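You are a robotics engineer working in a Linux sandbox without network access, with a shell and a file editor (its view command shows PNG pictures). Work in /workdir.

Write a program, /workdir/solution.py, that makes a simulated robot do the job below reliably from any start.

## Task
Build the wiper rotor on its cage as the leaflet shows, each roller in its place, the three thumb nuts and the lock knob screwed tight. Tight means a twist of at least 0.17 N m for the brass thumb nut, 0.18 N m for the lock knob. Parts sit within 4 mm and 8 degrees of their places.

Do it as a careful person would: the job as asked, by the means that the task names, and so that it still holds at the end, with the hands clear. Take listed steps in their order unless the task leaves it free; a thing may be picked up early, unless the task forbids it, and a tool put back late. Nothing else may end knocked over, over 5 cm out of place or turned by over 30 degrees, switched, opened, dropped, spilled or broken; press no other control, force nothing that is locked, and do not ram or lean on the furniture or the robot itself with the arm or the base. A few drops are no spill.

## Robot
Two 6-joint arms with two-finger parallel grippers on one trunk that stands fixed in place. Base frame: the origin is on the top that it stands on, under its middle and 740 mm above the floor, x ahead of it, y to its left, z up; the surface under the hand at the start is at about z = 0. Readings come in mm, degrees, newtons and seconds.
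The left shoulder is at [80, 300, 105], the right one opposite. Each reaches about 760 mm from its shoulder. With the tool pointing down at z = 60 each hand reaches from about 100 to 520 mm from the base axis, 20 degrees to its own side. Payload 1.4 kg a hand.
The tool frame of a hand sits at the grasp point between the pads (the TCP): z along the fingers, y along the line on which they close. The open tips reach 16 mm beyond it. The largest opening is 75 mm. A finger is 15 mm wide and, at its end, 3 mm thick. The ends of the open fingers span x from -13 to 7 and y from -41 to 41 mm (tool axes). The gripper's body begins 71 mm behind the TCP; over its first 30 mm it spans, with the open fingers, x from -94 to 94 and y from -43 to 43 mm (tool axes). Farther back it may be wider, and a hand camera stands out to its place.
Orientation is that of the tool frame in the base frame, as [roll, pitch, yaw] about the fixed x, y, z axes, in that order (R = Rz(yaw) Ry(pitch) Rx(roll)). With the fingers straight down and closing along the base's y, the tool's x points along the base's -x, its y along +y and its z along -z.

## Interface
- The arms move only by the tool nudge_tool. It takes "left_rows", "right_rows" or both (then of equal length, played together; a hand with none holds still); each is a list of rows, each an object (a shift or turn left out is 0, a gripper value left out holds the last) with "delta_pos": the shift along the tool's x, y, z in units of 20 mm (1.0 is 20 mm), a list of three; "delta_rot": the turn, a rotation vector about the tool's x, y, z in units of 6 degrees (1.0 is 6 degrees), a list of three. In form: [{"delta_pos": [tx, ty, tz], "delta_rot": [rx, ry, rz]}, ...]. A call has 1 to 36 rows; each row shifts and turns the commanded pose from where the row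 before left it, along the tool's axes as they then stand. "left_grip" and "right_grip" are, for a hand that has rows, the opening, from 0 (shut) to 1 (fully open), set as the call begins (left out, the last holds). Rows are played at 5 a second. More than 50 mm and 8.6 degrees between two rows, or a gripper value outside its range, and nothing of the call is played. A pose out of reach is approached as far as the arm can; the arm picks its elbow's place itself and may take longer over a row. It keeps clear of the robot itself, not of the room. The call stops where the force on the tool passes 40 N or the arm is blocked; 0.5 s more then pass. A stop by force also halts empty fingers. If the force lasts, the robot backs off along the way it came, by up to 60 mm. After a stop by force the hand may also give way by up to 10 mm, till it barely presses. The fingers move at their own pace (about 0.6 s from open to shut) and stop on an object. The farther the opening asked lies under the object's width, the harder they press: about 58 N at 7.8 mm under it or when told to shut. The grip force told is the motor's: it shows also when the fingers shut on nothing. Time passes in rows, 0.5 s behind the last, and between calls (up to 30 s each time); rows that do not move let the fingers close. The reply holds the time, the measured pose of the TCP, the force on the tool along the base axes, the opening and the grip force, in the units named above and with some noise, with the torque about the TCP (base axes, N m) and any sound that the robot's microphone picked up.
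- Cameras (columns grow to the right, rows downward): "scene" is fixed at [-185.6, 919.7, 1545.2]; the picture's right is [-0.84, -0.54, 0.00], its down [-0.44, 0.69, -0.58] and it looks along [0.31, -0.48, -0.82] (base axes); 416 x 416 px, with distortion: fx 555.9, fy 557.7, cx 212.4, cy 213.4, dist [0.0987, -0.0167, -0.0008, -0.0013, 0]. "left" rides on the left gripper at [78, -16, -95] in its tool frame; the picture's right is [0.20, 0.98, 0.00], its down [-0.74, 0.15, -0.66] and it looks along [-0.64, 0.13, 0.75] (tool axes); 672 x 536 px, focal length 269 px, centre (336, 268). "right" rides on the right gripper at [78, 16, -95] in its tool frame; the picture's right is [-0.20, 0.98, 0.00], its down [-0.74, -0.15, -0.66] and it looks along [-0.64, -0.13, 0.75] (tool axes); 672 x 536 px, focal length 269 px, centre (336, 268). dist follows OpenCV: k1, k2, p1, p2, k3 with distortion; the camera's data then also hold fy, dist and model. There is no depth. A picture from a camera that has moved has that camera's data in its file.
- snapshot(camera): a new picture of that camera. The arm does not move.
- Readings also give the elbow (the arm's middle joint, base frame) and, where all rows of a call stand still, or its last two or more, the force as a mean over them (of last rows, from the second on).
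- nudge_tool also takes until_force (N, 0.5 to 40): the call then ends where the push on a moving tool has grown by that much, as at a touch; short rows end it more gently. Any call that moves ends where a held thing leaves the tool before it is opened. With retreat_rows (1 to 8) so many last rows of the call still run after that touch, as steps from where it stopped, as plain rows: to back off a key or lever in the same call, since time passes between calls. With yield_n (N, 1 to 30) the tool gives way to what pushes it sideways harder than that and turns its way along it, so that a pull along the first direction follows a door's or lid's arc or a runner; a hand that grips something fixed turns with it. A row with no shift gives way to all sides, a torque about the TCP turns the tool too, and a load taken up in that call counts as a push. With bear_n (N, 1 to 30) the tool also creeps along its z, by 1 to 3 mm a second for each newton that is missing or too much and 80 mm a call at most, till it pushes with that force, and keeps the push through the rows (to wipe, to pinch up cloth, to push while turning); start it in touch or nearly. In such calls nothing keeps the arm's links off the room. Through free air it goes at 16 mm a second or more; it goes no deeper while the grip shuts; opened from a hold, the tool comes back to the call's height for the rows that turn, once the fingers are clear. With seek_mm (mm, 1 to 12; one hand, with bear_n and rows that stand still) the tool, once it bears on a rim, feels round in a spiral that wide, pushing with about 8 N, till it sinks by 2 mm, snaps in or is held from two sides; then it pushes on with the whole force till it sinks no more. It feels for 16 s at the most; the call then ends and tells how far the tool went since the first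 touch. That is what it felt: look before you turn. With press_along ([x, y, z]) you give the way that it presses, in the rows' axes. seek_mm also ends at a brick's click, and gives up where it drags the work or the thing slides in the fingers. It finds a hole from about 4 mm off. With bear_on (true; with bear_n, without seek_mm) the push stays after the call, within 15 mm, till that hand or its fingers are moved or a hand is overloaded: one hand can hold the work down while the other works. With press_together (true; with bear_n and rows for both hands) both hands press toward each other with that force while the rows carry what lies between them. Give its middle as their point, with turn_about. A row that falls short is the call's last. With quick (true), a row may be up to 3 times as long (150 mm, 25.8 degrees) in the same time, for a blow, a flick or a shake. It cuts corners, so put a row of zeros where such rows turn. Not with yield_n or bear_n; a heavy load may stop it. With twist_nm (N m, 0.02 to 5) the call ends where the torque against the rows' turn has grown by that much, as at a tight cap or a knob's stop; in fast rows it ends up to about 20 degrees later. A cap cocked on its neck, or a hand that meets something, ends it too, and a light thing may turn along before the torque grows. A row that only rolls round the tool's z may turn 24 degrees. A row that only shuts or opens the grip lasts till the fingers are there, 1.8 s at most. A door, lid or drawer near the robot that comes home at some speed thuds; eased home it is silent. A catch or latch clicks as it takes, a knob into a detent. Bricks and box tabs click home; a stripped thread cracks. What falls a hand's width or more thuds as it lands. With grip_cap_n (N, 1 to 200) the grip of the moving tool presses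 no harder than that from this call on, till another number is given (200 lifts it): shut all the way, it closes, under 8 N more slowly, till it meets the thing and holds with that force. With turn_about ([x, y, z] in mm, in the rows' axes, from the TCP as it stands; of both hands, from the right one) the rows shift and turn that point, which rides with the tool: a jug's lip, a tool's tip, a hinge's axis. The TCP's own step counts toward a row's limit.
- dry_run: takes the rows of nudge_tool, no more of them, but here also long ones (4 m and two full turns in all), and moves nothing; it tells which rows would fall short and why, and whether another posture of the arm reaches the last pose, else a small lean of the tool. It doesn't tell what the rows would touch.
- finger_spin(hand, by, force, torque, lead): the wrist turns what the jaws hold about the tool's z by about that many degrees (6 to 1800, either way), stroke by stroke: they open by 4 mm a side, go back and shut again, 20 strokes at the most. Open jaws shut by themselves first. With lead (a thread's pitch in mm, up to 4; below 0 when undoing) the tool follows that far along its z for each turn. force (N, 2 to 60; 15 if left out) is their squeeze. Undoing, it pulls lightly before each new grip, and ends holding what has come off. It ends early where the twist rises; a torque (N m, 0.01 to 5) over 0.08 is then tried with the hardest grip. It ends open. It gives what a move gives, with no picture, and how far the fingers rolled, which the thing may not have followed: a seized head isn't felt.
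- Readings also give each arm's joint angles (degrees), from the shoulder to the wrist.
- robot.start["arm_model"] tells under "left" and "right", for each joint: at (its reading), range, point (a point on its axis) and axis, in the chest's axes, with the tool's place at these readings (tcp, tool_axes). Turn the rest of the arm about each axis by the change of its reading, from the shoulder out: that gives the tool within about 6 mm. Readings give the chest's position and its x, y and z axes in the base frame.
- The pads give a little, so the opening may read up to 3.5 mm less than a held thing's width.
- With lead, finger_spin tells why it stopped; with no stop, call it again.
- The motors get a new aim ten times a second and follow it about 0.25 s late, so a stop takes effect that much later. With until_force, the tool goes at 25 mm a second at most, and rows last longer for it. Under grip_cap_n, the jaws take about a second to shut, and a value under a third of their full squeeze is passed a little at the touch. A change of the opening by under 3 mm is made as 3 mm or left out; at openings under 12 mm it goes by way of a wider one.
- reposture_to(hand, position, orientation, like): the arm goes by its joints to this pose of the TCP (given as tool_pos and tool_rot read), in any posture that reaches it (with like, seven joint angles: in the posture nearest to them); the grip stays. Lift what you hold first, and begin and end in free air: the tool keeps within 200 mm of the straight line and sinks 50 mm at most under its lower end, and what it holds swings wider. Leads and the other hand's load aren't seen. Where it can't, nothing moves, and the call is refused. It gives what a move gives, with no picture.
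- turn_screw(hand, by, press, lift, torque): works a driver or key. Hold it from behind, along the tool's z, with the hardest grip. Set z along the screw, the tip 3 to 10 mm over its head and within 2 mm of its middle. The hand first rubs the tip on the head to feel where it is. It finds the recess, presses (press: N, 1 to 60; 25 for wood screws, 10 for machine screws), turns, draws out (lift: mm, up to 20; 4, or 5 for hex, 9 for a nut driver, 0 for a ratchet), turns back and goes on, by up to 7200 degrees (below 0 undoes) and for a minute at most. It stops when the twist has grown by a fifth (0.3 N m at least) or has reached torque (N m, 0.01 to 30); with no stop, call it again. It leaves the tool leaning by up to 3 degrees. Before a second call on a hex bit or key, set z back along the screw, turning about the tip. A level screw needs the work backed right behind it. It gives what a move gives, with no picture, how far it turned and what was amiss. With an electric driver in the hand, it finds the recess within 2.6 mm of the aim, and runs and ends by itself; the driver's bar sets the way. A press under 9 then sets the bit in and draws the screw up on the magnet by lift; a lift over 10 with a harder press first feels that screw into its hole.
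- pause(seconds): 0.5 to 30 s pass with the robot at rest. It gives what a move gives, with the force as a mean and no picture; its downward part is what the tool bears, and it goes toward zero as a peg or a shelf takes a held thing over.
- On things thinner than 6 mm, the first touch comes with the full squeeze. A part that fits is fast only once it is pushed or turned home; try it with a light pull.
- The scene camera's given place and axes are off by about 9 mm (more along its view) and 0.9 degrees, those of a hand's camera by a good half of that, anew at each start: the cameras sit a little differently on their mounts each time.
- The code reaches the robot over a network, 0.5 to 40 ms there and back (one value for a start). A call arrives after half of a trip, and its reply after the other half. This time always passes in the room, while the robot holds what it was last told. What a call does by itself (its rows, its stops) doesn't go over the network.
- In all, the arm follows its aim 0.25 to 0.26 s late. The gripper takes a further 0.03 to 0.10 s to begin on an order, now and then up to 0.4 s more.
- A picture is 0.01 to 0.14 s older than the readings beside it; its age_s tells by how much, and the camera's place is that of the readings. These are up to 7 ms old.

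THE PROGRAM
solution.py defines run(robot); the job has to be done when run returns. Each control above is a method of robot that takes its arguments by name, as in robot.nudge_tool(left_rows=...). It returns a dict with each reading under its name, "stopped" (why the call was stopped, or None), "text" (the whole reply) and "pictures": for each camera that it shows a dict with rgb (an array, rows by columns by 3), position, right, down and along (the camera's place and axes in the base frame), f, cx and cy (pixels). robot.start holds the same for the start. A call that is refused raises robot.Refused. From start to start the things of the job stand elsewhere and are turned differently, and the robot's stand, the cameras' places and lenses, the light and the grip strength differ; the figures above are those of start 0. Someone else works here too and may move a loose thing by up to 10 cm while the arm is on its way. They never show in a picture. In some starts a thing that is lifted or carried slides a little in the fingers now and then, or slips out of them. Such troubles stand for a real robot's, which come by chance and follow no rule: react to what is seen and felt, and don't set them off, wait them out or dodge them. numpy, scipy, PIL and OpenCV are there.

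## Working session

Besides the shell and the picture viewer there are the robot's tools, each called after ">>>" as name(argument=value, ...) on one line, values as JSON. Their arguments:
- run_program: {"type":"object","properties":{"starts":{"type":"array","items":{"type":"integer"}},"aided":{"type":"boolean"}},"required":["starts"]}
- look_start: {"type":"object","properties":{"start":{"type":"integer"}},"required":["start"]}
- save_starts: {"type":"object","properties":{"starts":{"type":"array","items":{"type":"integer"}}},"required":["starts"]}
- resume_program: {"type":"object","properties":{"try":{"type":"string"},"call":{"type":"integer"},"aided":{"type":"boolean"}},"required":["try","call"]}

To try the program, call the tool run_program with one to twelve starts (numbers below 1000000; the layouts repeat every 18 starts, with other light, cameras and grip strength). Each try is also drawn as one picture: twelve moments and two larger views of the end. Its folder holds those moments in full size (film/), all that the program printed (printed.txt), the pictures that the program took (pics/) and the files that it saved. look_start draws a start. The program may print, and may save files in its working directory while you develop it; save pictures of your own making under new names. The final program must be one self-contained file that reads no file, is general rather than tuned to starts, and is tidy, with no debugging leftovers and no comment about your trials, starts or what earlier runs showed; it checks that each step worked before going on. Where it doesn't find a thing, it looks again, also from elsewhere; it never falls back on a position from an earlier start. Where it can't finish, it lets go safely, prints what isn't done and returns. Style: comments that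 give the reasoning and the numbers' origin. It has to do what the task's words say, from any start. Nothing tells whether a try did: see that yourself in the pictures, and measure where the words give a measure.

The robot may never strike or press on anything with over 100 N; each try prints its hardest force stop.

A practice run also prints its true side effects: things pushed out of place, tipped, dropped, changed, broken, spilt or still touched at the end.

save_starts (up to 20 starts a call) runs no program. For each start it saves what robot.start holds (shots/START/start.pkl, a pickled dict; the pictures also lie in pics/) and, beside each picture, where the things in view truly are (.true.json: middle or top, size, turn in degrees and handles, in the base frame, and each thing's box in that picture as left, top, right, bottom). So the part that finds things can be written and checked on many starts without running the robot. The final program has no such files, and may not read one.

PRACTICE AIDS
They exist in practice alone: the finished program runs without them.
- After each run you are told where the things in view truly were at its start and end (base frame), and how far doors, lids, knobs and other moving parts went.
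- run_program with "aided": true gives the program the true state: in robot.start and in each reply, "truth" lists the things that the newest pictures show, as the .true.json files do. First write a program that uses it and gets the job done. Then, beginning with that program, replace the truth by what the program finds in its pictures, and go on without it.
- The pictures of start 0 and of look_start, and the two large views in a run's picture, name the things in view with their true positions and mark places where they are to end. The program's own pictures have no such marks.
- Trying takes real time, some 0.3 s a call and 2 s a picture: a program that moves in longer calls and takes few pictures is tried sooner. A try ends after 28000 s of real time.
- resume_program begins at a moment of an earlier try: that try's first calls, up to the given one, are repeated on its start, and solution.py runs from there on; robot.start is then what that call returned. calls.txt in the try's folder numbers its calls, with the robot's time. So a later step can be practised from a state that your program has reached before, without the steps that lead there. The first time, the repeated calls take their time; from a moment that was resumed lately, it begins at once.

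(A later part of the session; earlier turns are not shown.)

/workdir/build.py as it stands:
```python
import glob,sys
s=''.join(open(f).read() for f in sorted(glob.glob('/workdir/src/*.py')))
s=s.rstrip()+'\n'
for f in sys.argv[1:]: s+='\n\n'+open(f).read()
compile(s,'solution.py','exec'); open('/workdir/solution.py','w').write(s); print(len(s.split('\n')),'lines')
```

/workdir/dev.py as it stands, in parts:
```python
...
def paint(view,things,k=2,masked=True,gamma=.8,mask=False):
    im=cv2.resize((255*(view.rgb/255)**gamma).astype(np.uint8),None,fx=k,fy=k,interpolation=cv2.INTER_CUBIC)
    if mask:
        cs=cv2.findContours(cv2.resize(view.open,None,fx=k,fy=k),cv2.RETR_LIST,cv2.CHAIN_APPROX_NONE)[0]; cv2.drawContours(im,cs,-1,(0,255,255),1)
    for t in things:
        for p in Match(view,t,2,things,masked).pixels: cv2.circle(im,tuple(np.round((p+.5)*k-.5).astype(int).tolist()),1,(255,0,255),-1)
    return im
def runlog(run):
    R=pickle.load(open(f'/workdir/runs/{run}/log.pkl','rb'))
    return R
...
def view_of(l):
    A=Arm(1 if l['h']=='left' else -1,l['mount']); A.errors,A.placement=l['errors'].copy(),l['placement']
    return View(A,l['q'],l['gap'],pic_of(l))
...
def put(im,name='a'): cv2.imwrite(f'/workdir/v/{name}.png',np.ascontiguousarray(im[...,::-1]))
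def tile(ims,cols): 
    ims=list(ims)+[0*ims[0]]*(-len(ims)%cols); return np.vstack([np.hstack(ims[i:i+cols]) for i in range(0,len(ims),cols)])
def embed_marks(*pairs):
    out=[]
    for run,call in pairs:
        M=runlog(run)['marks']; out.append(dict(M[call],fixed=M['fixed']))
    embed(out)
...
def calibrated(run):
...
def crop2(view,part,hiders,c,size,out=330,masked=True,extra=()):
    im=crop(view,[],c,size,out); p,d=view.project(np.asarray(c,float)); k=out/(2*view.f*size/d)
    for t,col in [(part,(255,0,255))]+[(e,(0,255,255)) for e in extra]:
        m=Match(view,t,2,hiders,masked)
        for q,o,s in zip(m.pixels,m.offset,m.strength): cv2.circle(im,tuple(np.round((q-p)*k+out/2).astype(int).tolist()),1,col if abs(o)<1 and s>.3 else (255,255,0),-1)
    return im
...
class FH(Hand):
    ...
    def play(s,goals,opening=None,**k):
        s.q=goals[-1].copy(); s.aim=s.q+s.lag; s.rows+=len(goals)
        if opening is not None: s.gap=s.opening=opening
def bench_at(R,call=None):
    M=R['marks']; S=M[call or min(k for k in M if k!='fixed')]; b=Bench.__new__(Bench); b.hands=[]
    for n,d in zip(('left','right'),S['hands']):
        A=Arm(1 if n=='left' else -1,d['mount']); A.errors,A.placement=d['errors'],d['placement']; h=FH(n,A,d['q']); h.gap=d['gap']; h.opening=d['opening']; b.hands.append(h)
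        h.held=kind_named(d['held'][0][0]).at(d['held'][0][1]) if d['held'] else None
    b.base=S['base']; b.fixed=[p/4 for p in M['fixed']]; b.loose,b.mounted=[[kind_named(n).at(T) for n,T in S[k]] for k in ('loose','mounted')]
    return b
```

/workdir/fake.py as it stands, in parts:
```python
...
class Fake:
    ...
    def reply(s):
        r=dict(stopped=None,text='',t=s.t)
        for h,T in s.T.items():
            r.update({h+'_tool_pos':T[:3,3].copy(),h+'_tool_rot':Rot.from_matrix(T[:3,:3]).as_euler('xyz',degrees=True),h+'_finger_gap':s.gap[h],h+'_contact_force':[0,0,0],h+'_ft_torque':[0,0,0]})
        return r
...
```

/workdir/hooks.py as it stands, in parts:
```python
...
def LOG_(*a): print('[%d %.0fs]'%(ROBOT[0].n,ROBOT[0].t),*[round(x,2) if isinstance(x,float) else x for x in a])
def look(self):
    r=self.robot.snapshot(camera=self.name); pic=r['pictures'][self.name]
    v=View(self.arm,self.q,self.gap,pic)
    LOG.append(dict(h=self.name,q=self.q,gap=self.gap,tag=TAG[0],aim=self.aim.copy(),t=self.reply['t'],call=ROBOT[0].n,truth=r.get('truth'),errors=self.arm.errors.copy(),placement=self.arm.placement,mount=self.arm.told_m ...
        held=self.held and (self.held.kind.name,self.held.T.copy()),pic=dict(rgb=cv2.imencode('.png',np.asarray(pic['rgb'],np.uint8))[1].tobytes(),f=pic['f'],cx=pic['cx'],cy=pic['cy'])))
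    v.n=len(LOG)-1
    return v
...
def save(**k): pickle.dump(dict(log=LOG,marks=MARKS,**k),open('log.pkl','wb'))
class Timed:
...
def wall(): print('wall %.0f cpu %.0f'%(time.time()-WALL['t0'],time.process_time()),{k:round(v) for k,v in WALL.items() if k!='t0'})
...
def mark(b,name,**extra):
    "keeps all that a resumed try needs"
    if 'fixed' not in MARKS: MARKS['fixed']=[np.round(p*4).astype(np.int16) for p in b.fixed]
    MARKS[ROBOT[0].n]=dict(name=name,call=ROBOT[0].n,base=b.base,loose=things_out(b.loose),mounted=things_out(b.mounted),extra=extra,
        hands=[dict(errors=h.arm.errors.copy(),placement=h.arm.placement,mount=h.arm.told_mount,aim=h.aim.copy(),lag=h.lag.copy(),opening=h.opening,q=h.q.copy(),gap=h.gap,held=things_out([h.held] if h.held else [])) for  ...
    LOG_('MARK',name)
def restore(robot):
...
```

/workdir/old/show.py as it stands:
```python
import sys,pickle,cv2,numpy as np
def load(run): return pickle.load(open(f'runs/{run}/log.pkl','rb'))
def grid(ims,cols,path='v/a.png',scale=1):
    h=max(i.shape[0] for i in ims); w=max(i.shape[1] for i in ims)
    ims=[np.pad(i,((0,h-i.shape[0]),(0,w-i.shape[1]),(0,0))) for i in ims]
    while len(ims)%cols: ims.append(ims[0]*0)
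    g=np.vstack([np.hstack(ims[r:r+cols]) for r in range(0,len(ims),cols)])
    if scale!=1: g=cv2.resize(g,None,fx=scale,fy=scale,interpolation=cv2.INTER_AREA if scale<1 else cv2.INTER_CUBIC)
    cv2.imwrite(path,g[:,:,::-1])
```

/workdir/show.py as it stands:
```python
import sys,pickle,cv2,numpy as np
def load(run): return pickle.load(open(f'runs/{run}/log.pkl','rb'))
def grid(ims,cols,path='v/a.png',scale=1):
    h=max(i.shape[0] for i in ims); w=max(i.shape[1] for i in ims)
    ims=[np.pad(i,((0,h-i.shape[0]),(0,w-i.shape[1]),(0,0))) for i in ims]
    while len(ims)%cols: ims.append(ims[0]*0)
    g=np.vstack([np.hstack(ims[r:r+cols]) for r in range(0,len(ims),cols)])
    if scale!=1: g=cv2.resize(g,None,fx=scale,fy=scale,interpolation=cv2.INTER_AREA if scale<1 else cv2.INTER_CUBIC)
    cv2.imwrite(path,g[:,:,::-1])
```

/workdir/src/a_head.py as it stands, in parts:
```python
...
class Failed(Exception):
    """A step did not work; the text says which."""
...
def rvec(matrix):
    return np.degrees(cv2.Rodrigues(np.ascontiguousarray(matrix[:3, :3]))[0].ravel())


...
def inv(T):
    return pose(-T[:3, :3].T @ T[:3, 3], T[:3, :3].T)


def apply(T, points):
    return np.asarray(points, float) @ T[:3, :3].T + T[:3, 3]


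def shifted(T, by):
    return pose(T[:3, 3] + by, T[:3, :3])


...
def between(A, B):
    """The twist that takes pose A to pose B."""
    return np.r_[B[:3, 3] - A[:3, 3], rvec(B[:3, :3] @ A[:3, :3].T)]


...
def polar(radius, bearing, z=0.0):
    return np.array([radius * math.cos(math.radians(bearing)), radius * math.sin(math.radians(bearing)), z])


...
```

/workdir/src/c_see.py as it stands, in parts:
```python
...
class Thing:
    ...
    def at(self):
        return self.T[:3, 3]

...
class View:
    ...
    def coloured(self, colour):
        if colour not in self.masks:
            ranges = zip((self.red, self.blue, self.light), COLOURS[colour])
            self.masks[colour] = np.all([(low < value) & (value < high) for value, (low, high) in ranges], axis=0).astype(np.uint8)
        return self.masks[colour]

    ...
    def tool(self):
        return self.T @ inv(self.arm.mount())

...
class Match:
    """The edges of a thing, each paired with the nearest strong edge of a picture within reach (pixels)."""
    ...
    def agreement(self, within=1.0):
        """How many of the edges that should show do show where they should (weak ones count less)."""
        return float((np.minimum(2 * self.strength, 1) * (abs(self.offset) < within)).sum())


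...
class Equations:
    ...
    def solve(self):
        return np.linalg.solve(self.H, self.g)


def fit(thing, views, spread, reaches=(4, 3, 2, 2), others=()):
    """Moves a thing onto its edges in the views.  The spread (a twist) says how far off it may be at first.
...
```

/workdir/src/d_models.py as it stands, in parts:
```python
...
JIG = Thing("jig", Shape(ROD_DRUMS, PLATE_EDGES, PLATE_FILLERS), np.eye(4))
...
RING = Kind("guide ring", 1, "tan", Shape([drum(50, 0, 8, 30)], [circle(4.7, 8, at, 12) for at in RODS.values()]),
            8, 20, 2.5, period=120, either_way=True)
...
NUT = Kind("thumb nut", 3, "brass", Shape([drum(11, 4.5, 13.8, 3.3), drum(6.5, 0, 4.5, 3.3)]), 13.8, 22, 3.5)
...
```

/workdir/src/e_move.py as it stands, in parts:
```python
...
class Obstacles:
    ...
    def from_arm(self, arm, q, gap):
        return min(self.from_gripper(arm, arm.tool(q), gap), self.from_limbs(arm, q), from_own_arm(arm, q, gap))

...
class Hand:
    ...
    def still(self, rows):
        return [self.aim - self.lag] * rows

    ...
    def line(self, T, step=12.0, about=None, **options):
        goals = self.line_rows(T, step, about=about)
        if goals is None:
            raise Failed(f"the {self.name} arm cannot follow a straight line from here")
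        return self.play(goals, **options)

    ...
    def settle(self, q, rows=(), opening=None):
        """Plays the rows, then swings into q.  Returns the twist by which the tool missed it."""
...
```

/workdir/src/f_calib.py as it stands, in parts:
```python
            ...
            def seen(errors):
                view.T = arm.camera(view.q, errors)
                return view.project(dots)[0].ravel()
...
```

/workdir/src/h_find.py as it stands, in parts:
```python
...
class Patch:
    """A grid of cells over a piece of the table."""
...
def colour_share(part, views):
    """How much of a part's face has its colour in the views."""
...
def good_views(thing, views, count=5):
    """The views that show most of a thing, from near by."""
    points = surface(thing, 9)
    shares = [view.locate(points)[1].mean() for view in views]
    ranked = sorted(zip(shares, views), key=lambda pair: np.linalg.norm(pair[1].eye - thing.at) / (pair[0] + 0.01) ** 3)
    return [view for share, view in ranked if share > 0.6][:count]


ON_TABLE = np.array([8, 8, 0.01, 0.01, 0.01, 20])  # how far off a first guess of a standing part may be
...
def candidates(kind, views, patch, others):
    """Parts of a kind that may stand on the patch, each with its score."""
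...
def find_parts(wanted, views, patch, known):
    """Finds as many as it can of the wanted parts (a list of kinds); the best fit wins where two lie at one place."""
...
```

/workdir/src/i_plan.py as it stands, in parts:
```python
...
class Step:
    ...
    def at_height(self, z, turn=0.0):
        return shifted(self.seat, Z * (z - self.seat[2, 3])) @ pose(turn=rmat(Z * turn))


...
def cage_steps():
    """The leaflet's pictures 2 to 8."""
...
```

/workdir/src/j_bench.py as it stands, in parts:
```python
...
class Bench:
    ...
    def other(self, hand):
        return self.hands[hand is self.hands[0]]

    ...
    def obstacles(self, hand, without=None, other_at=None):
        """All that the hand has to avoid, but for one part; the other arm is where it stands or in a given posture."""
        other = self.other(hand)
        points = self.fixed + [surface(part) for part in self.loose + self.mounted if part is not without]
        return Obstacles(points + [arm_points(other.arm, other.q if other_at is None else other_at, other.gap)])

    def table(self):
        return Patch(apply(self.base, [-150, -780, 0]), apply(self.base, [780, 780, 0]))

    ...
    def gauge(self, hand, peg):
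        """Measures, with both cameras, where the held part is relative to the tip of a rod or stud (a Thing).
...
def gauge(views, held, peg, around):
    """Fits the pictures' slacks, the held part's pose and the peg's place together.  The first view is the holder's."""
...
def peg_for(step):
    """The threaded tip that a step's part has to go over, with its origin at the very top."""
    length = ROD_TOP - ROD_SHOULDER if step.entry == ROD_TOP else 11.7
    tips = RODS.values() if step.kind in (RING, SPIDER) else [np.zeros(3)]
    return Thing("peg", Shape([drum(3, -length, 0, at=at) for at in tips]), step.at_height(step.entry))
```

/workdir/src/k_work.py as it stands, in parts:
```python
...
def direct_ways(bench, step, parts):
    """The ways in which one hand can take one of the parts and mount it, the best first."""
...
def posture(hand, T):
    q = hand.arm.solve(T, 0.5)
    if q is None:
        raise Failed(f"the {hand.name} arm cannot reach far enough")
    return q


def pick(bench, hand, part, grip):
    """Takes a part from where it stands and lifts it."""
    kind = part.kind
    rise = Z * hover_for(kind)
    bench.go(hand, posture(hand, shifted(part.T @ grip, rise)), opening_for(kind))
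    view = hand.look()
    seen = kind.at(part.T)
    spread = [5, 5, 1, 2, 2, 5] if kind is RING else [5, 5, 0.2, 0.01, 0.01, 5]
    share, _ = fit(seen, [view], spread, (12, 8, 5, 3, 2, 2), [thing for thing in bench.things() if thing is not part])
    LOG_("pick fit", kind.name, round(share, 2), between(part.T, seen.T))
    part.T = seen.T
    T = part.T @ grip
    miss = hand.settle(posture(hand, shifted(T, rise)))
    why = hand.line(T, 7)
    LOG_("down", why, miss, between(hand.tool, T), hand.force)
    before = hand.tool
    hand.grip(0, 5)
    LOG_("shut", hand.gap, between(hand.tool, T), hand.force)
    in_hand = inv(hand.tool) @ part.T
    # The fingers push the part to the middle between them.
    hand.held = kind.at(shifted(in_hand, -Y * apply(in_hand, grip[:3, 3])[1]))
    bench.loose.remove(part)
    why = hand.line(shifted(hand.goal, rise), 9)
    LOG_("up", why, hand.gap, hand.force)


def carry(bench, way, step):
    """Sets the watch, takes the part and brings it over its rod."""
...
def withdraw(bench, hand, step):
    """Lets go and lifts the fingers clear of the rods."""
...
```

```bash
cd /workdir; cat runs/014_start0/printed.txt
```

```text
restored done 139 [2.4, 0.4]
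[139 317s] the drive spider on the rods right 4.78 [ -62.28 -437.36    0.  ] 120
[142 326s] pick fit drive spider 0.84 [ 0.21  0.62  0.18  0.   -0.   -0.04]
[144 330s] down None [ 0.07 -0.49  1.34 -0.03 -0.36 -0.16] [-0.79  0.29 -2.7   0.13 -0.23  0.03] [-0.6 -0.5  0.3]
[145 332s] shut 17.0 [-0.8   0.61 -2.24  0.34 -0.16  0.08] [-0.06 -0.21  1.82]
[146 334s] up None 17.0 [-1.1  0.5 -2.6]
[149 346s] gauge [0.91] [-2.02 -3.71 17.46 -1.4   1.52  0.07]
[150 348s]  read [-1.16 -0.38  5.57 -0.23  0.05 -0.18]
[151 348s]  gauge [0.89] [-1.4  -0.46  5.67 -0.28  0.09 -0.2 ]
[152 350s]  read [ 0.38 -0.87  9.31  0.39  0.21 -0.11]
[153 350s]  gauge [0.92] [ 0.24 -0.84  9.4   0.3   0.18 -0.03]
[153 350s] MARK over
[154 352s]  down -4 None [-0.02 -0.25 -4.61  0.12 -0.14 -0.03] [ 1.4  0.7 -0.8] [0.02 0.02 0.  ]
[155 353s]  down -10 None [  0.52   0.36 -11.99  -0.03  -0.    -0.03] [ 1.5  0.6 -0.4] [-0.02  0.02  0.01]
[156 354s]  down -16 None [  0.14   0.64 -16.48   0.07  -0.33  -0.03] [ 0.1  1.1 -0.9] [-0.04  0.03 -0.01]
[157 355s]  down -22 None [  0.06   0.71 -16.56   0.36  -1.05  -0.04] [ 0.3 -0.6 -1. ] [-0.04  0.02  0.  ]
[([384.0, -70.0, 193.0], -90.0, 1, [156.0, 231.0])]
[([385.0, -70.0, 193.0], -90.0, 0, [156.0, 229.0])]
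[161 357s] MARK done
[161 357s] the thumb nut on the green rod right -2.24 [ 204.1  -295.34    0.  ] 0
[164 370s] pick fit thumb nut 0.0 [0. 0. 0. 0. 0. 0.]
[166 373s] down None [-0.34  0.05  0.6   0.11 -0.08  0.17] [-0.18 -0.57 -0.    0.21 -0.08  0.22] [-0.7  0.7  0. ]
[167 375s] shut 0.0 [ 0.86 -0.41  1.46  0.05 -0.48  0.12] [-1.11 -0.06  0.13]
[168 376s] up None 0.0 [-0.8 -0.3 -0.2]
[171 381s] gauge [0.27 0.3 ] [-0.98  0.22 23.73  0.17 -0.06  0.04]
[172 383s]  read [-0.79  0.29  5.76 -0.08  0.24  0.17]
[174 383s]  gauge [0.3  0.23] [-1.03  0.21  5.55 -0.63 -1.21  0.2 ]
[175 386s]  read [ 0.15 -0.51  8.03  0.22 -0.09 -0.27]
[177 386s]  gauge [0.12 0.28] [-0.86 -0.15  8.93  0.08  1.07 -0.29]
[177 386s] MARK over
[178 387s]  down -3 None [-0.35 -0.09 -0.3   0.25  0.07 -0.03] [ 0.6 -0.4  1.3] [ 0.03  0.03 -0.01]
[179 388s]  down -6 None [-0.39  0.09 -0.38  0.49 -0.33 -0.05] [0.5 0.8 3.9] [0.03 0.06 0.01]
[]
[180 388s] MARK on
wall 105 cpu 7 {'nudge_tool': 84, 'snapshot': 15}
```

```bash
cd /workdir && export OMP_NUM_THREADS=1 && tail -3 runs/014_start0/calls.txt; cat > t1.py <<'EOF'
exec(open('dev.py').read())
R=runlog('014_start0'); b=bench_at(R,161)
l=[l for l in R['log'] if l['call']==164][0]; v=view_of(l)
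nut=[p for p in b.loose if p.kind is NUT][0]
t=time.time(); P=Patch(nut.at-130,nut.at+130)
print([(round(s,2),p.at.round(1)) for s,p in candidates(NUT,[v],P,[JIG])],time.time()-t)
put(paint(v,[JIG]+b.loose,2))
for run,kind in (('013_start0',RING),('013_start3',NUT)):
    R=runlog(run); b=bench_at(R); V=[view_of(l) for l in R['log'] if l['tag']=='round']
    print(run,[(round(s,2),apply(inv(b.base),p.at).round()) for s,p in candidates(kind,V,b.table(),[JIG])])
EOF
python3 t1.py
```

```text
178 387.2 s nudge_tool
179 387.9 s nudge_tool
180 387.9 s snapshot
[(0.66, array([ 151. , -278.1,   -0. ]))] 0.028880834579467773
013_start0 [(0.36, array([386., 586., -13.])), (0.36, array([561., 565., -13.])), (0.35, array([341., 606., -17.])), (0.35, array([465., 578., -14.])), (0.08, array([393., 709.,  30.]))]
013_start3 [(0.13, array([ 195., -254.,   -0.])), (0.15, array([205., -16.,  -0.]))]
```

View /workdir/v/a.png

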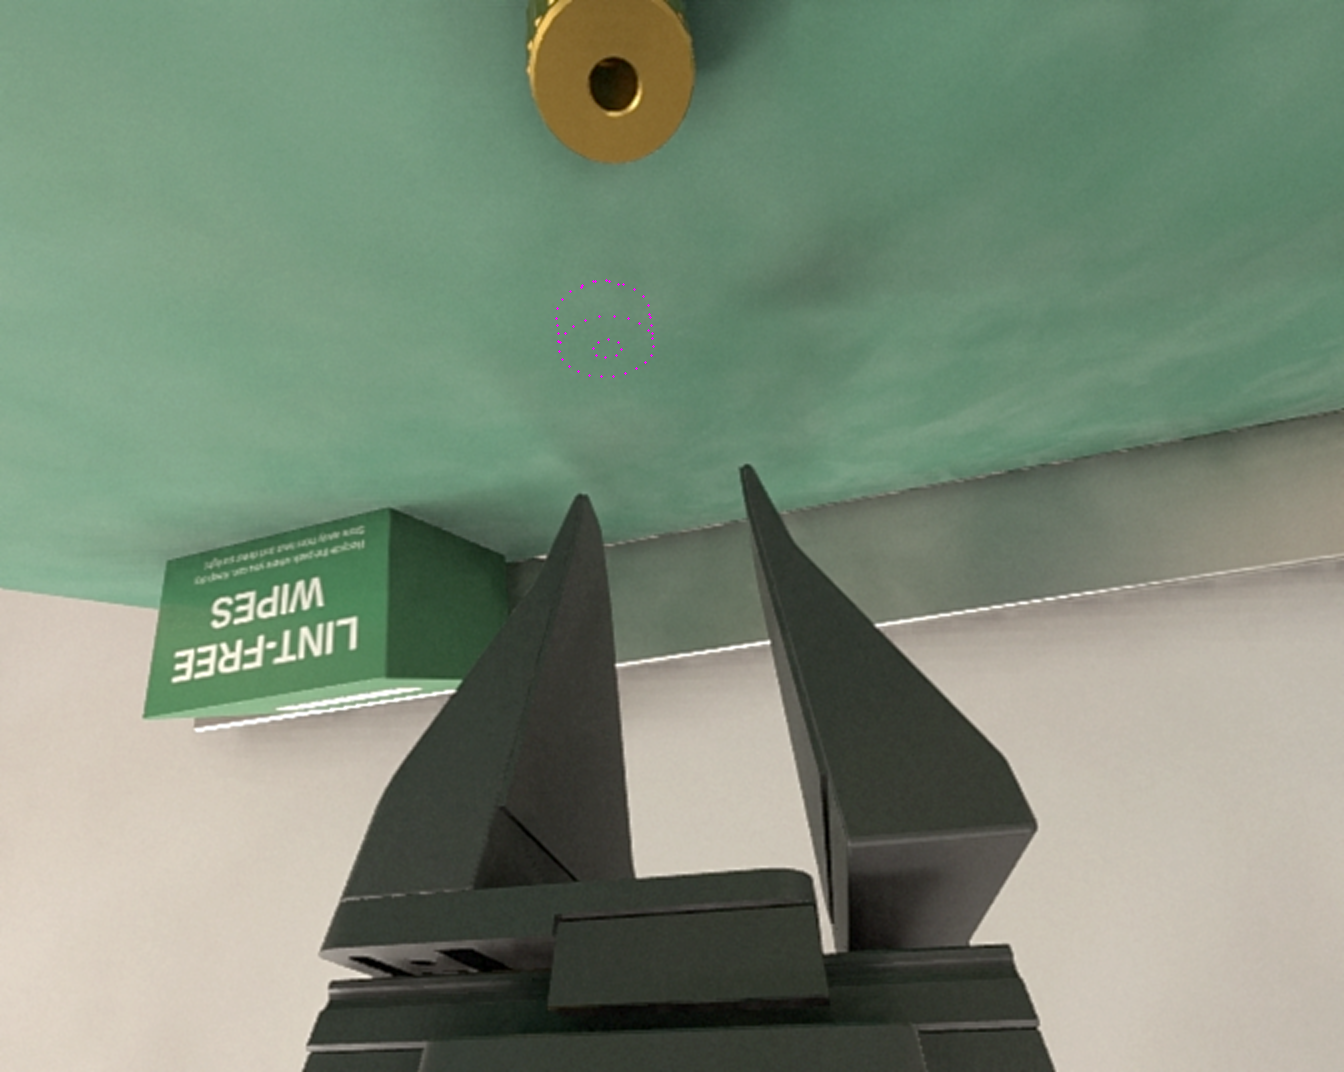

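```bash
cd /workdir && export OMP_NUM_THREADS=1 && cat > t1.py <<'EOF'
exec(open('dev.py').read())
ims=[]
for run,kind,at in (('013_start0',RING,(394,-294,0)),('013_start3',NUT,(205,-16,0))):
    R=runlog(run); b=bench_at(R); A,V=calibrated(run); V=V['left']+V['right']
    C=candidates(kind,V,b.table(),[JIG])
    print(run,[(round(s,2),apply(inv(b.base),p.at).round()) for s,p in C])
    s,p=min(C,key=lambda c:np.linalg.norm(apply(inv(b.base),c[1].at)[:2]-at[:2]))
    print(rvec(p.T),colour_share(p,good_views(p,V)))
    ims+=[crop2(v,p,[JIG],p.at,p.kind.radius*1.4,260) for v in good_views(p,V)]
put(tile(ims,5))
EOF
python3 t1.py
```

```text
013_start0 [(0.43, array([ 380., -300.,   11.])), (0.51, array([735., 783.,  26.])), (0.31, array([  1., 737.,  29.])), (0.29, array([  1., 732.,  30.])), (0.31, array([642., 633., -21.]))]
[ 7.89 -9.15 23.94] 0.11594202898550725
013_start3 [(0.83, array([ 199., -255.,   -0.])), (0.5, array([206.,  -6.,   0.])), (0.17, array([349., -31.,  -0.])), (0.91, array([ 259., -290.,    0.])), (0.28, array([432., 175.,  -0.]))]
[-0. -0.  0.] 0.9069767441860465
```

View /workdir/v/a.png

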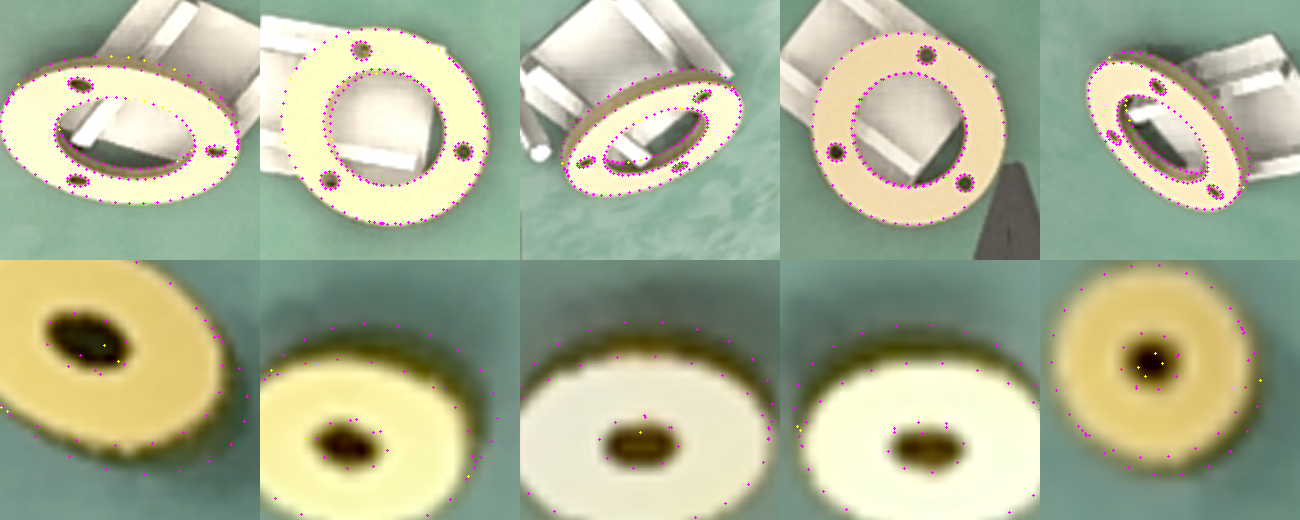

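```bash
cd /workdir && export OMP_NUM_THREADS=1 && python3 - <<'EOF'
p='src/c_see.py'; s=open(p).read()
s=s.replace('''            self.masks[colour] = np.all([(low < value) & (value < high) for value, (low, high) in ranges], axis=0).astype(np.uint8)
''','''            mask = np.all([(low < value) & (value < high) for value, (low, high) in ranges], axis=0)
            if colour in ("tan", "brass"):
                # A face that is overexposed turns pale yellow.
                mask |= (self.rgb[..., 0] > 245) & (self.blue < -0.1)
            self.masks[colour] = mask.astype(np.uint8)
''')
open(p,'w').write(s)
EOF
cat > t1.py <<'EOF'
exec(open('dev.py').read())
ims=[]
for run,kind,at in (('013_start0',RING,(394,-294,0)),('013_start3',NUT,(205,-16,0))):
    R=runlog(run); b=bench_at(R); A,V=calibrated(run); V=V['left']+V['right']
    C=candidates(kind,V,b.table(),[JIG])
    print(run,[(round(s,2),apply(inv(b.base),p.at).round()) for s,p in C])
    s,p=min(C,key=lambda c:np.linalg.norm(apply(inv(b.base),c[1].at)[:2]-at[:2]))
    G=good_views(p,V); print(colour_share(p,G),[(round(m.agreement()),len(m.offset),round(np.linalg.norm(v.eye-p.at)),round(colour_share(p,[v]),2)) for v in G for m in [Match(v,p,2,[JIG])]])
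    print(fit(p,G,ON_TABLE,(3,2,2),[JIG]),apply(inv(b.base),p.at))
EOF
python3 t1.py
```

```text
013_start0 [(0.85, array([ 380., -300.,   11.])), (0.51, array([735., 783.,  26.])), (0.31, array([  1., 737.,  29.])), (0.29, array([  1., 732.,  30.])), (0.31, array([642., 633., -21.]))]
0.8985507246376812 [(174, 186, 464, 0.89), (182, 188, 473, 0.99), (178, 184, 486, 0.82), (173, 174, 422, 0.98), (177, 184, 507, 0.9)]
(0.9652020316977689, 916) [ 380.07 -300.17   11.07]
013_start3 [(0.83, array([ 199., -255.,   -0.])), (0.82, array([206.,  -6.,   0.])), (0.91, array([ 259., -290.,    0.])), (0.17, array([349., -31.,  -0.])), (0.28, array([432., 175.,  -0.]))]
0.9418604651162791 [(46, 54, 394, 1.0), (51, 53, 414, 0.94), (52, 56, 417, 0.0), (53, 55, 433, 0.83), (51, 58, 437, 0.99)]
(0.9130349781202234, 276) [205.75  -5.92   0.  ]
```

```bash
cd /workdir && export OMP_NUM_THREADS=1 && python3 - <<'EOF'
p='src/k_work.py'; s=open(p).read()
s=s.replace('''    part.T = seen.T
''','''    if share < 0.5:
        bench.loose.remove(part)
        bench.loose += find_parts([kind], [view], Patch(part.at - 130, part.at + 130), bench.loose)
        raise Failed(f"the {kind.name} is no longer where it was")
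    part.T = seen.T
''')
open(p,'w').write(s)
EOF
cat > exp.py <<'EOF'
def err(hand,step,turn):
    W=hand.tool@hand.held.T; e=between(step.at_height(W[2,3],turn),W); e[2]=W[2,3]-step.entry; return e
def tr(name): return [(t['centre'],t['yaw'],t['tilt'],t['foot_top_z']) for t in ROBOT[0].truth or [] if name in t['name'] and t['centre'][2]>100]
def over(b,step):
    TAG[0]=step.name
    for k in range(3):
        ways=direct_ways(b,step,[p for p in b.loose if p.kind is step.kind])
        w=ways[0]; h=w.hand; LOG_(step.name,h.name,w.rating,w.part.at,w.turn)
        try: carry(b,w,step); break
        except Failed as e: print(e)
    peg=peg_for(step)
    s=b.gauge(h,peg); LOG_('gauge',np.array(s),err(h,step,w.turn))
    for k in range(1):
        m=h.settle(posture(h,step.at_height(step.entry+7,w.turn)@inv(h.held.T))); LOG_(' read',err(h,step,w.turn))
        s=b.gauge(h,peg); LOG_(' gauge',np.array(s),err(h,step,w.turn))
    mark(b,'over',turn=w.turn,hand=h.name)
    return h,w.turn
def run(robot):
    robot=Timed(robot); b,S=restore(robot); steps=cage_steps()
    try:
        step=steps[13]; h,turn=over(b,step); grip=inv(h.held.T)
        for z in (-4,-19):
            why=h.line(step.at_height(step.entry+z,turn)@grip,3); e=err(h,step,turn); LOG_(' down',z,why,e,h.force,h.torque)
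        withdraw(b,h,step); b.mounted.append(step.kind.at(step.seat)); mark(b,'done')
        step=steps[14]; h,turn=over(b,step); grip=inv(h.held.T); o=b.other(h)
        for z in (-3,-6,-9):
            why=h.line(step.at_height(step.entry+z,turn)@grip,3); e=err(h,step,turn); LOG_(' down',z,why,e,h.force,h.torque)
            if e[2]>z+4: break
        o.look(); print(tr('nut')); mark(b,'on',turn=turn,hand=h.name,z=z)
        zz=step.entry+e[2]
        ob=b.obstacles(h)
        ok=[t for t in range(turn-180,turn+180,5) for q in [h.arm.solve(step.at_height(zz,t)@grip)] if q is not None and ob.from_arm(h.arm,q,30)>3]
        print('turns',turn,ok)
        lo=hi=turn
        while lo-5 in ok and lo>turn-60: lo-=5
        while hi+5 in ok and hi<turn+60: hi+=5
        def arc(z,a,c,n): return [posture(h,step.at_height(z,t)@grip) for t in np.linspace(a,c,int(abs(c-a)/n)+2)[1:]]
        h.lag=np.zeros(6); now=turn
        for k in range(7):
            why=h.play(h.still(4)+arc(zz-3,now,lo,8),0); e=err(h,step,lo); LOG_('turn',now-lo,why,e,h.gap,h.force,h.torque); 
            if k<3 or k==6: o.look(); print(tr('nut'))
            zz=step.entry+e[2]
            why=h.play([posture(h,step.at_height(zz,lo)@grip)]*3+arc(zz,lo,hi,8),29); now=hi; LOG_('back',why,err(h,step,hi),h.gap,h.force,h.torque)
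            if k<3 or k==6: o.look(); print(tr('nut'))
        mark(b,'turned',turn=turn,hand=h.name,z=zz,lo=lo,hi=hi)
    finally: save(); wall()
EOF
python3 build.py hooks.py state.py exp.py
```

```text
1713 lines
```

>>> resume_program(try="runs/013_start0", call=139, aided=true)

```text
start 0: the program ran to its end; ended at 425 s after 56 calls; force stops 0; side effects: none; picture: runs/015_start0/film.png
truly, at the start (base frame, mm): long roller middle [256.0, 218.0, 21.0], turned 140.0 degrees; short roller middle [345.0, 316.0, 11.0], turned 153.0 degrees; medium roller middle [330.0, 409.0, 16.0], turned 103.0 degrees; short roller middle [213.0, -44.0, 11.0], turned 20.0 degrees; long roller middle [301.0, 263.0, 21.0], turned -12.0 degrees; medium roller middle [132.0, 189.0, 16.0], turned 154.0 degrees; guide ring middle [394.0, -294.0, 15.0], turned -66.0 degrees; medium roller middle [231.0, 34.0, 16.0], turned 15.0 degrees; short roller middle [461.0, 159.0, 11.0], turned 16.0 degrees; medium roller middle [264.0, -26.0, 16.0], turned -12.0 degrees; short roller middle [461.0, 39.0, 11.0], turned 15.0 degrees; long roller middle [400.0, 37.0, 21.0], turned -132.0 degrees; drive spider middle [312.0, -516.0, 37.0], turned 174.0 degrees; spreader disc middle [163.0, -189.0, 7.0], turned -171.0 degrees; hex coupling middle [492.0, -68.0, 10.0], turned 35.0 degrees; brass thumb nut middle [578.0, -365.0, 7.0], turned 165.0 degrees
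truly, at the end (base frame, mm): long roller middle [256.0, 218.0, 21.0], turned 140.0 degrees; short roller middle [345.0, 316.0, 11.0], turned 153.0 degrees; medium roller middle [330.0, 409.0, 16.0], turned 103.0 degrees; short roller middle [356.0, -105.0, 29.0], turned -11.0 degrees; long roller middle [301.0, 263.0, 21.0], turned -12.0 degrees; guide ring middle [394.0, -294.0, 15.0], turned -66.0 degrees; medium roller middle [415.0, -70.0, 34.0], turned -14.0 degrees; long roller middle [355.0, -36.0, 39.0], turned 123.0 degrees; short roller middle [461.0, 159.0, 11.0], turned 16.0 degrees; short roller middle [461.0, 39.0, 11.0], turned 15.0 degrees; long roller middle [400.0, 37.0, 21.0], turned -132.0 degrees; drive spider middle [385.0, -70.0, 193.0], turned -91.0 degrees; spreader disc middle [163.0, -189.0, 7.0], turned -171.0 degrees; hex coupling middle [492.0, -68.0, 10.0], turned 35.0 degrees; brass thumb nut middle [415.0, -70.0, 174.0], turned -82.0 degrees; brass thumb nut middle [151.0, -309.0, 7.0], turned 162.0 degrees
[ 0.   -0.06 -0.1 ]
[164 378s] up None 20.7 [-0.6 -0.9 -1.8]
[167 384s] gauge [0.95 0.91] [ 0.36 -0.95 23.7  -0.19 -1.22 -0.05]
[168 386s]  read [ 0.12  0.18  5.92 -0.01 -0.2   0.2 ]
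[170 386s]  gauge [0.78 0.78] [ 0.16  0.48  5.91  0.13 -1.15  0.21]
[170 386s] MARK over
[171 388s]  down -3 None [-0.99  1.44  0.7   0.29 -0.55  0.17] [0.8 1.  0.9] [0.   0.02 0.03]
[172 388s]  down -6 None [ 0.49  0.74 -0.74  0.29 -0.75 -0.02] [1.6 0.8 0.5] [-0.01  0.04  0.01]
[([414.0, -69.0, 180.0], 172.0, 1, [173.0, 187.0])]
[173 388s] MARK on
turns 0 [-20, -15, -10, -5, 0, 5, 10, 15, 20, 75, 80, 85, 90, 95]
[174 391s] turn 20 None [ 0.33 -0.55 -1.21  0.32 -0.28  0.1 ] 20.4 [-1.5 -2.8 -1.5] [0.05 0.   0.01]
[([415.0, -71.0, 180.0], 152.0, 1, [173.0, 187.0])]
[176 393s] back None [ 0.39  0.48 -0.64  0.06  0.1  -0.26] 29.6 [-1.2 -0.4 -1.7] [0.03 0.   0.05]
[([415.0, -70.0, 175.0], 152.0, 0, [168.0, 182.0])]
[178 396s] turn 40 None [ 0.18  0.65 -0.53  0.56 -0.14  0.38] 20.4 [1.2 2.7 3.4] [-0.07  0.12 -0.01]
[([415.0, -70.0, 175.0], 113.0, 0, [168.0, 182.0])]
[180 398s] back None [ 0.84  0.09 -0.41  0.03  0.2  -0.26] 29.2 [-0.8 -1.2 -0.9] [ 0.02 -0.01  0.01]
[([415.0, -70.0, 175.0], 113.0, 0, [168.0, 182.0])]
[182 401s] turn 40 None [ 0.76 -0.1  -1.01  0.34 -0.57  0.78] 20.7 [-1.3 -1.7 -0.1] [-0.24  0.05  0.  ]
[([415.0, -70.0, 175.0], 75.0, 0, [168.0, 182.0])]
[184 404s] back None [ 0.23  0.21 -0.61  0.11  0.23 -0.32] 28.5 [0.9 0.9 0.8] [-0.04  0.01 -0.04]
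[([415.0, -70.0, 175.0], 75.0, 0, [168.0, 182.0])]
[186 406s] turn 40 None [-0.02  0.21 -1.36  0.2   0.1   0.43] 20.7 [-0.3 -1.1 -0.6] [-0.04 -0.03  0.04]
[187 409s] back None [-0.24  0.77 -0.82  0.09  0.22 -0.42] 28.5 [0.6 0.6 1.2] [-0.03  0.02 -0.01]
[188 411s] turn 40 None [-0.5   0.68 -1.53  0.38 -0.17  0.69] 20.4 [-2.8 -2.6  0.2] [-0.02 -0.12  0.04]
[189 414s] back None [ 0.93  0.2  -1.35 -0.11  0.04 -0.45] 29.2 [1.  0.6 0. ] [ 0.   -0.01 -0.02]
[190 417s] turn 40 None [ 0.52  0.66 -2.32  0.1  -0.18  0.65] 20.4 [-1.8 -3.8  0.6] [ 0.16 -0.05  0.05]
[191 419s] back None [ 0.76  0.52 -1.87 -0.06 -0.05 -0.15] 29.6 [2.9 1.2 1.1] [-0.05  0.04 -0.02]
[192 422s] turn 40 None [ 0.46 -0.78 -2.96  0.21  0.1   0.43] 20.7 [-2.1 -2.1  0.1] [ 0.   -0.06  0.05]
[([415.0, -70.0, 174.0], -82.0, 0, [167.0, 181.0])]
[194 424s] back None [ 0.08  1.2  -3.17 -0.2  -0.   -0.4 ] 28.9 [0.  0.1 0.2] [ 0.    0.04 -0.02]
[([415.0, -70.0, 174.0], -82.0, 0, [167.0, 181.0])]
[195 424s] MARK turned
wall 236 cpu 11 {'nudge_tool': 205, 'snapshot': 21}
```

```bash
cd /workdir && export OMP_NUM_THREADS=1 && cat > exp.py <<'EOF'
def tr(name): return [(t['centre'],t['yaw'],t['tilt'],t['foot_top_z']) for t in ROBOT[0].truth or [] if name in t['name'] and t['centre'][2]>100]
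def run(robot):
    robot=Timed(robot); b,S=restore(robot); steps=cage_steps(); E=S['extra']
    try:
        step=steps[14]; h=b.hands[1]; o=b.other(h); grip=inv(h.held.T); turn=E['turn']
        def at(z,t): return step.at_height(z,t)@grip
        def arc(z,a,c,n): return [posture(h,at(z,t)) for t in np.linspace(a,c,int(abs(c-a)/n)+2)[1:]]
        def e(t):
            W=h.tool@h.held.T; x=between(step.at_height(W[2,3],t),W); x[2]=W[2,3]; return x
        z=167.; h.lag=np.zeros(6)
        h.play(arc(z,20,0,6)+[posture(h,at(z,0))]*2,27); o.look(); LOG_(e(0),h.gap,tr('nut'))
        T=at(z,0); side=T[:3,1]; fwd=np.cross(side,Z)
        for press,length,pattern,cycles in ((5,8,8,1),(5,8,8,1),(5,8,8,2),(7,9,8,1),(7,9,8,1),(7,10,6,1),(7,10,6,1),(7,10,4,2),(7,10,8,4),(7,10,8,4),(7,10,8,4),(7,10,8,4)):
            loop={8:[(-1,-1),(-.3,-1),(.3,-1),(1,-1),(1,1),(.3,1),(-.3,1),(-1,1)],6:[(-1,-1),(0,-1),(1,-1),(1,1),(0,1),(-1,1)],4:[(-1,-1),(1,-1),(1,1),(-1,1)]}[pattern]
            T=at(z,0)
            rows=[posture(h,shifted(T,fwd*a*length+side*c*press)) for a,c in loop]*cycles+[posture(h,T)]
            why=h.play(rows); o.look(); LOG_(press,length,pattern,cycles,why,e(0)[:3],h.force,tr('nut'))
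            z=max(164.5,tr('nut')[0][3][0]+0.5)
        mark(b,'rubbed',**E)
        z=tr('nut')[0][3][0]+1.5
        h.play(arc(z,0,20,6))
        for k in range(40):
            why=h.play([posture(h,at(z,20))]*2+arc(z,20,-20,8),0,twist_nm=0.3); LOG_('turn',why,e(-20)[[2,5]],h.gap,h.force,h.torque)
            if why or k%5==0: o.look(); print(tr('nut'))
            if why: print(h.reply['text']); break
            why=h.play([posture(h,at(z,-20))]*2+arc(z,-20,20,8),28)
        mark(b,'tight',**E)
    finally: save(); wall()
EOF
python3 -c "
exec(open('dev.py').read()); embed_marks(('015_start0',195))" && python3 build.py hooks.py state.py exp.py
```

```text
1695 lines
```

>>> resume_program(try="runs/015_start0", call=195, aided=true)

```text
start 0: the program crashed; ended at 429 s after 4 calls; force stops 0; side effects: none; picture: runs/016_start0/film.png
truly, at the start (base frame, mm): long roller middle [256.0, 218.0, 21.0], turned 140.0 degrees; short roller middle [345.0, 316.0, 11.0], turned 153.0 degrees; medium roller middle [330.0, 409.0, 16.0], turned 103.0 degrees; short roller middle [213.0, -44.0, 11.0], turned 20.0 degrees; long roller middle [301.0, 263.0, 21.0], turned -12.0 degrees; medium roller middle [132.0, 189.0, 16.0], turned 154.0 degrees; guide ring middle [394.0, -294.0, 15.0], turned -66.0 degrees; medium roller middle [231.0, 34.0, 16.0], turned 15.0 degrees; short roller middle [461.0, 159.0, 11.0], turned 16.0 degrees; medium roller middle [264.0, -26.0, 16.0], turned -12.0 degrees; short roller middle [461.0, 39.0, 11.0], turned 15.0 degrees; long roller middle [400.0, 37.0, 21.0], turned -132.0 degrees; drive spider middle [312.0, -516.0, 37.0], turned 174.0 degrees; spreader disc middle [163.0, -189.0, 7.0], turned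 -171.0 degrees; hex coupling middle [492.0, -68.0, 10.0], turned 35.0 degrees; brass thumb nut middle [578.0, -365.0, 7.0], turned 165.0 degrees
truly, at the end (base frame, mm): long roller middle [256.0, 218.0, 21.0], turned 140.0 degrees; short roller middle [345.0, 316.0, 11.0], turned 153.0 degrees; medium roller middle [330.0, 409.0, 16.0], turned 103.0 degrees; short roller middle [356.0, -105.0, 29.0], turned -11.0 degrees; long roller middle [301.0, 263.0, 21.0], turned -12.0 degrees; guide ring middle [394.0, -294.0, 15.0], turned -66.0 degrees; medium roller middle [415.0, -70.0, 34.0], turned -14.0 degrees; long roller middle [355.0, -36.0, 39.0], turned 123.0 degrees; short roller middle [461.0, 159.0, 11.0], turned 16.0 degrees; short roller middle [461.0, 39.0, 11.0], turned 15.0 degrees; long roller middle [400.0, 37.0, 21.0], turned -132.0 degrees; drive spider middle [308.0, -510.0, 37.0], turned 173.0 degrees; spreader disc middle [163.0, -189.0, 7.0], turned -171.0 degrees; hex coupling middle [496.0, -64.0, 10.0], turned 27.0 degrees; brass thumb nut middle [477.0, -76.0, 10.0], turned -46.0 degrees; brass thumb nut middle [151.0, -309.0, 7.0], turned 162.0 degrees
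restored turned 195 [2.9, 4.5]
[197 426s] [  0.07  -1.86 168.52   0.87   0.19   0.41] 25.9 []
[199 429s] 5 8 8 1 None [ -2.23  -0.45 167.12] [-0.5 -0.8 -0.6] []
wall 6 cpu 1 {'nudge_tool': 4, 'snapshot': 2}
Traceback (most recent call last):
  File "solution.py", line 1684, in run
    z=max(164.5,tr('nut')[0][3][0]+0.5)
                ~~~~~~~~~^^^
IndexError: list index out of range
```

```bash
cd /workdir; head -24 runs/016_start0/printed.txt
```

```text
restored turned 195 [2.9, 4.5]
[197 426s] [  0.07  -1.86 168.52   0.87   0.19   0.41] 25.9 []
[199 429s] 5 8 8 1 None [ -2.23  -0.45 167.12] [-0.5 -0.8 -0.6] []
wall 6 cpu 1 {'nudge_tool': 4, 'snapshot': 2}
Traceback (most recent call last):
  File "solution.py", line 1684, in run
    z=max(164.5,tr('nut')[0][3][0]+0.5)
                ~~~~~~~~~^^^
IndexError: list index out of range
```

```bash
cd /workdir && export OMP_NUM_THREADS=1 && cat > exp.py <<'EOF'
def err(hand,step,turn):
    W=hand.tool@hand.held.T; e=between(step.at_height(W[2,3],turn),W); e[2]=W[2,3]-step.entry; return e
def tr(name): return [(t['centre'],t['yaw'],t['tilt'],t['foot_top_z']) for t in ROBOT[0].truth or [] if name in t['name'] and t['centre'][2]>100]
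def over(b,step):
    TAG[0]=step.name
    for k in range(3):
        ways=direct_ways(b,step,[p for p in b.loose if p.kind is step.kind])
        w=ways[0]; h=w.hand
        try: carry(b,w,step); break
        except Failed as e: print(e)
    peg=peg_for(step)
    s=b.gauge(h,peg); LOG_('gauge',np.array(s),err(h,step,w.turn))
    m=h.settle(posture(h,step.at_height(step.entry+7,w.turn)@inv(h.held.T)))
    return h,w.turn
def run(robot):
    robot=Timed(robot); b,S=restore(robot); steps=cage_steps()
    try:
        step=steps[13]; h,turn=over(b,step); grip=inv(h.held.T)
        for z in (-4,-19):
            why=h.line(step.at_height(step.entry+z,turn)@grip,3); e=err(h,step,turn); LOG_(' down',z,why,e,h.force,h.torque)
        withdraw(b,h,step); b.mounted.append(step.kind.at(step.seat)); mark(b,'done')
        step=steps[14]; h,turn=over(b,step); grip=inv(h.held.T); o=b.other(h)
        def at(z,t): return step.at_height(z,t+turn)@grip
        def arc(z,a,c,n): return [posture(h,at(z,t)) for t in np.linspace(a,c,int(abs(c-a)/n)+2)[1:]]
        def e(t):
            W=h.tool@h.held.T; x=between(step.at_height(W[2,3],t+turn),W); x[2]=W[2,3]; return x
        why=h.line(at(166,0),3); LOG_('down',e(0),h.force)
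        h.lag=np.zeros(6)
        T=at(166,0); h.play([posture(h,shifted(T,polar(2.5,a))) for a in range(0,400,60)]+[posture(h,T)]*2); o.look(); LOG_('stir',e(0),h.force,tr('nut'))
        h.play(arc(166,0,-20,6)); z=168.5
        h.play([posture(h,at(z,-20))]*2+arc(z,-20,0,6)+[posture(h,at(z,0))]*2,27); o.look(); LOG_(e(0),h.gap,tr('nut'))
        T=at(z,0); side=T[:3,1]; fwd=np.cross(side,Z)
        for press,length,pattern,cycles in ((5,8,8,1),(5,8,8,1),(5,8,8,2),(7,9,8,1),(7,9,8,1),(7,10,6,1),(7,10,6,1),(7,10,4,2),(7,10,8,4),(7,10,8,4),(7,10,8,4),(7,10,8,4)):
            loop={8:[(-1,-1),(-.3,-1),(.3,-1),(1,-1),(1,1),(.3,1),(-.3,1),(-1,1)],6:[(-1,-1),(0,-1),(1,-1),(1,1),(0,1),(-1,1)],4:[(-1,-1),(1,-1),(1,1),(-1,1)]}[pattern]
            T=at(z,0)
            rows=[posture(h,shifted(T,fwd*a*length+side*c*press)) for a,c in loop]*cycles+[posture(h,T)]
            why=h.play(rows); o.look(); LOG_(press,length,pattern,cycles,why,e(0)[:3],h.force,tr('nut'))
            z=max(164.5,tr('nut')[0][3][0]+0.5)
        z=tr('nut')[0][3][0]+1.5
        h.play(arc(z,0,20,6))
        for k in range(40):
            why=h.play([posture(h,at(z,20))]*2+arc(z,20,-20,8),0,twist_nm=0.3); LOG_('turn',why,e(-20)[[2,5]],h.gap,h.force,h.torque)
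            if why or k%5==0: o.look(); print(tr('nut'))
            if why: print(h.reply['text']); break
            why=h.play([posture(h,at(z,-20))]*2+arc(z,-20,20,8),28)
    finally: save(); wall()
EOF
python3 -c "
exec(open('dev.py').read()); embed_marks(('013_start0',139))" && python3 build.py hooks.py state.py exp.py
```

```text
1713 lines
```

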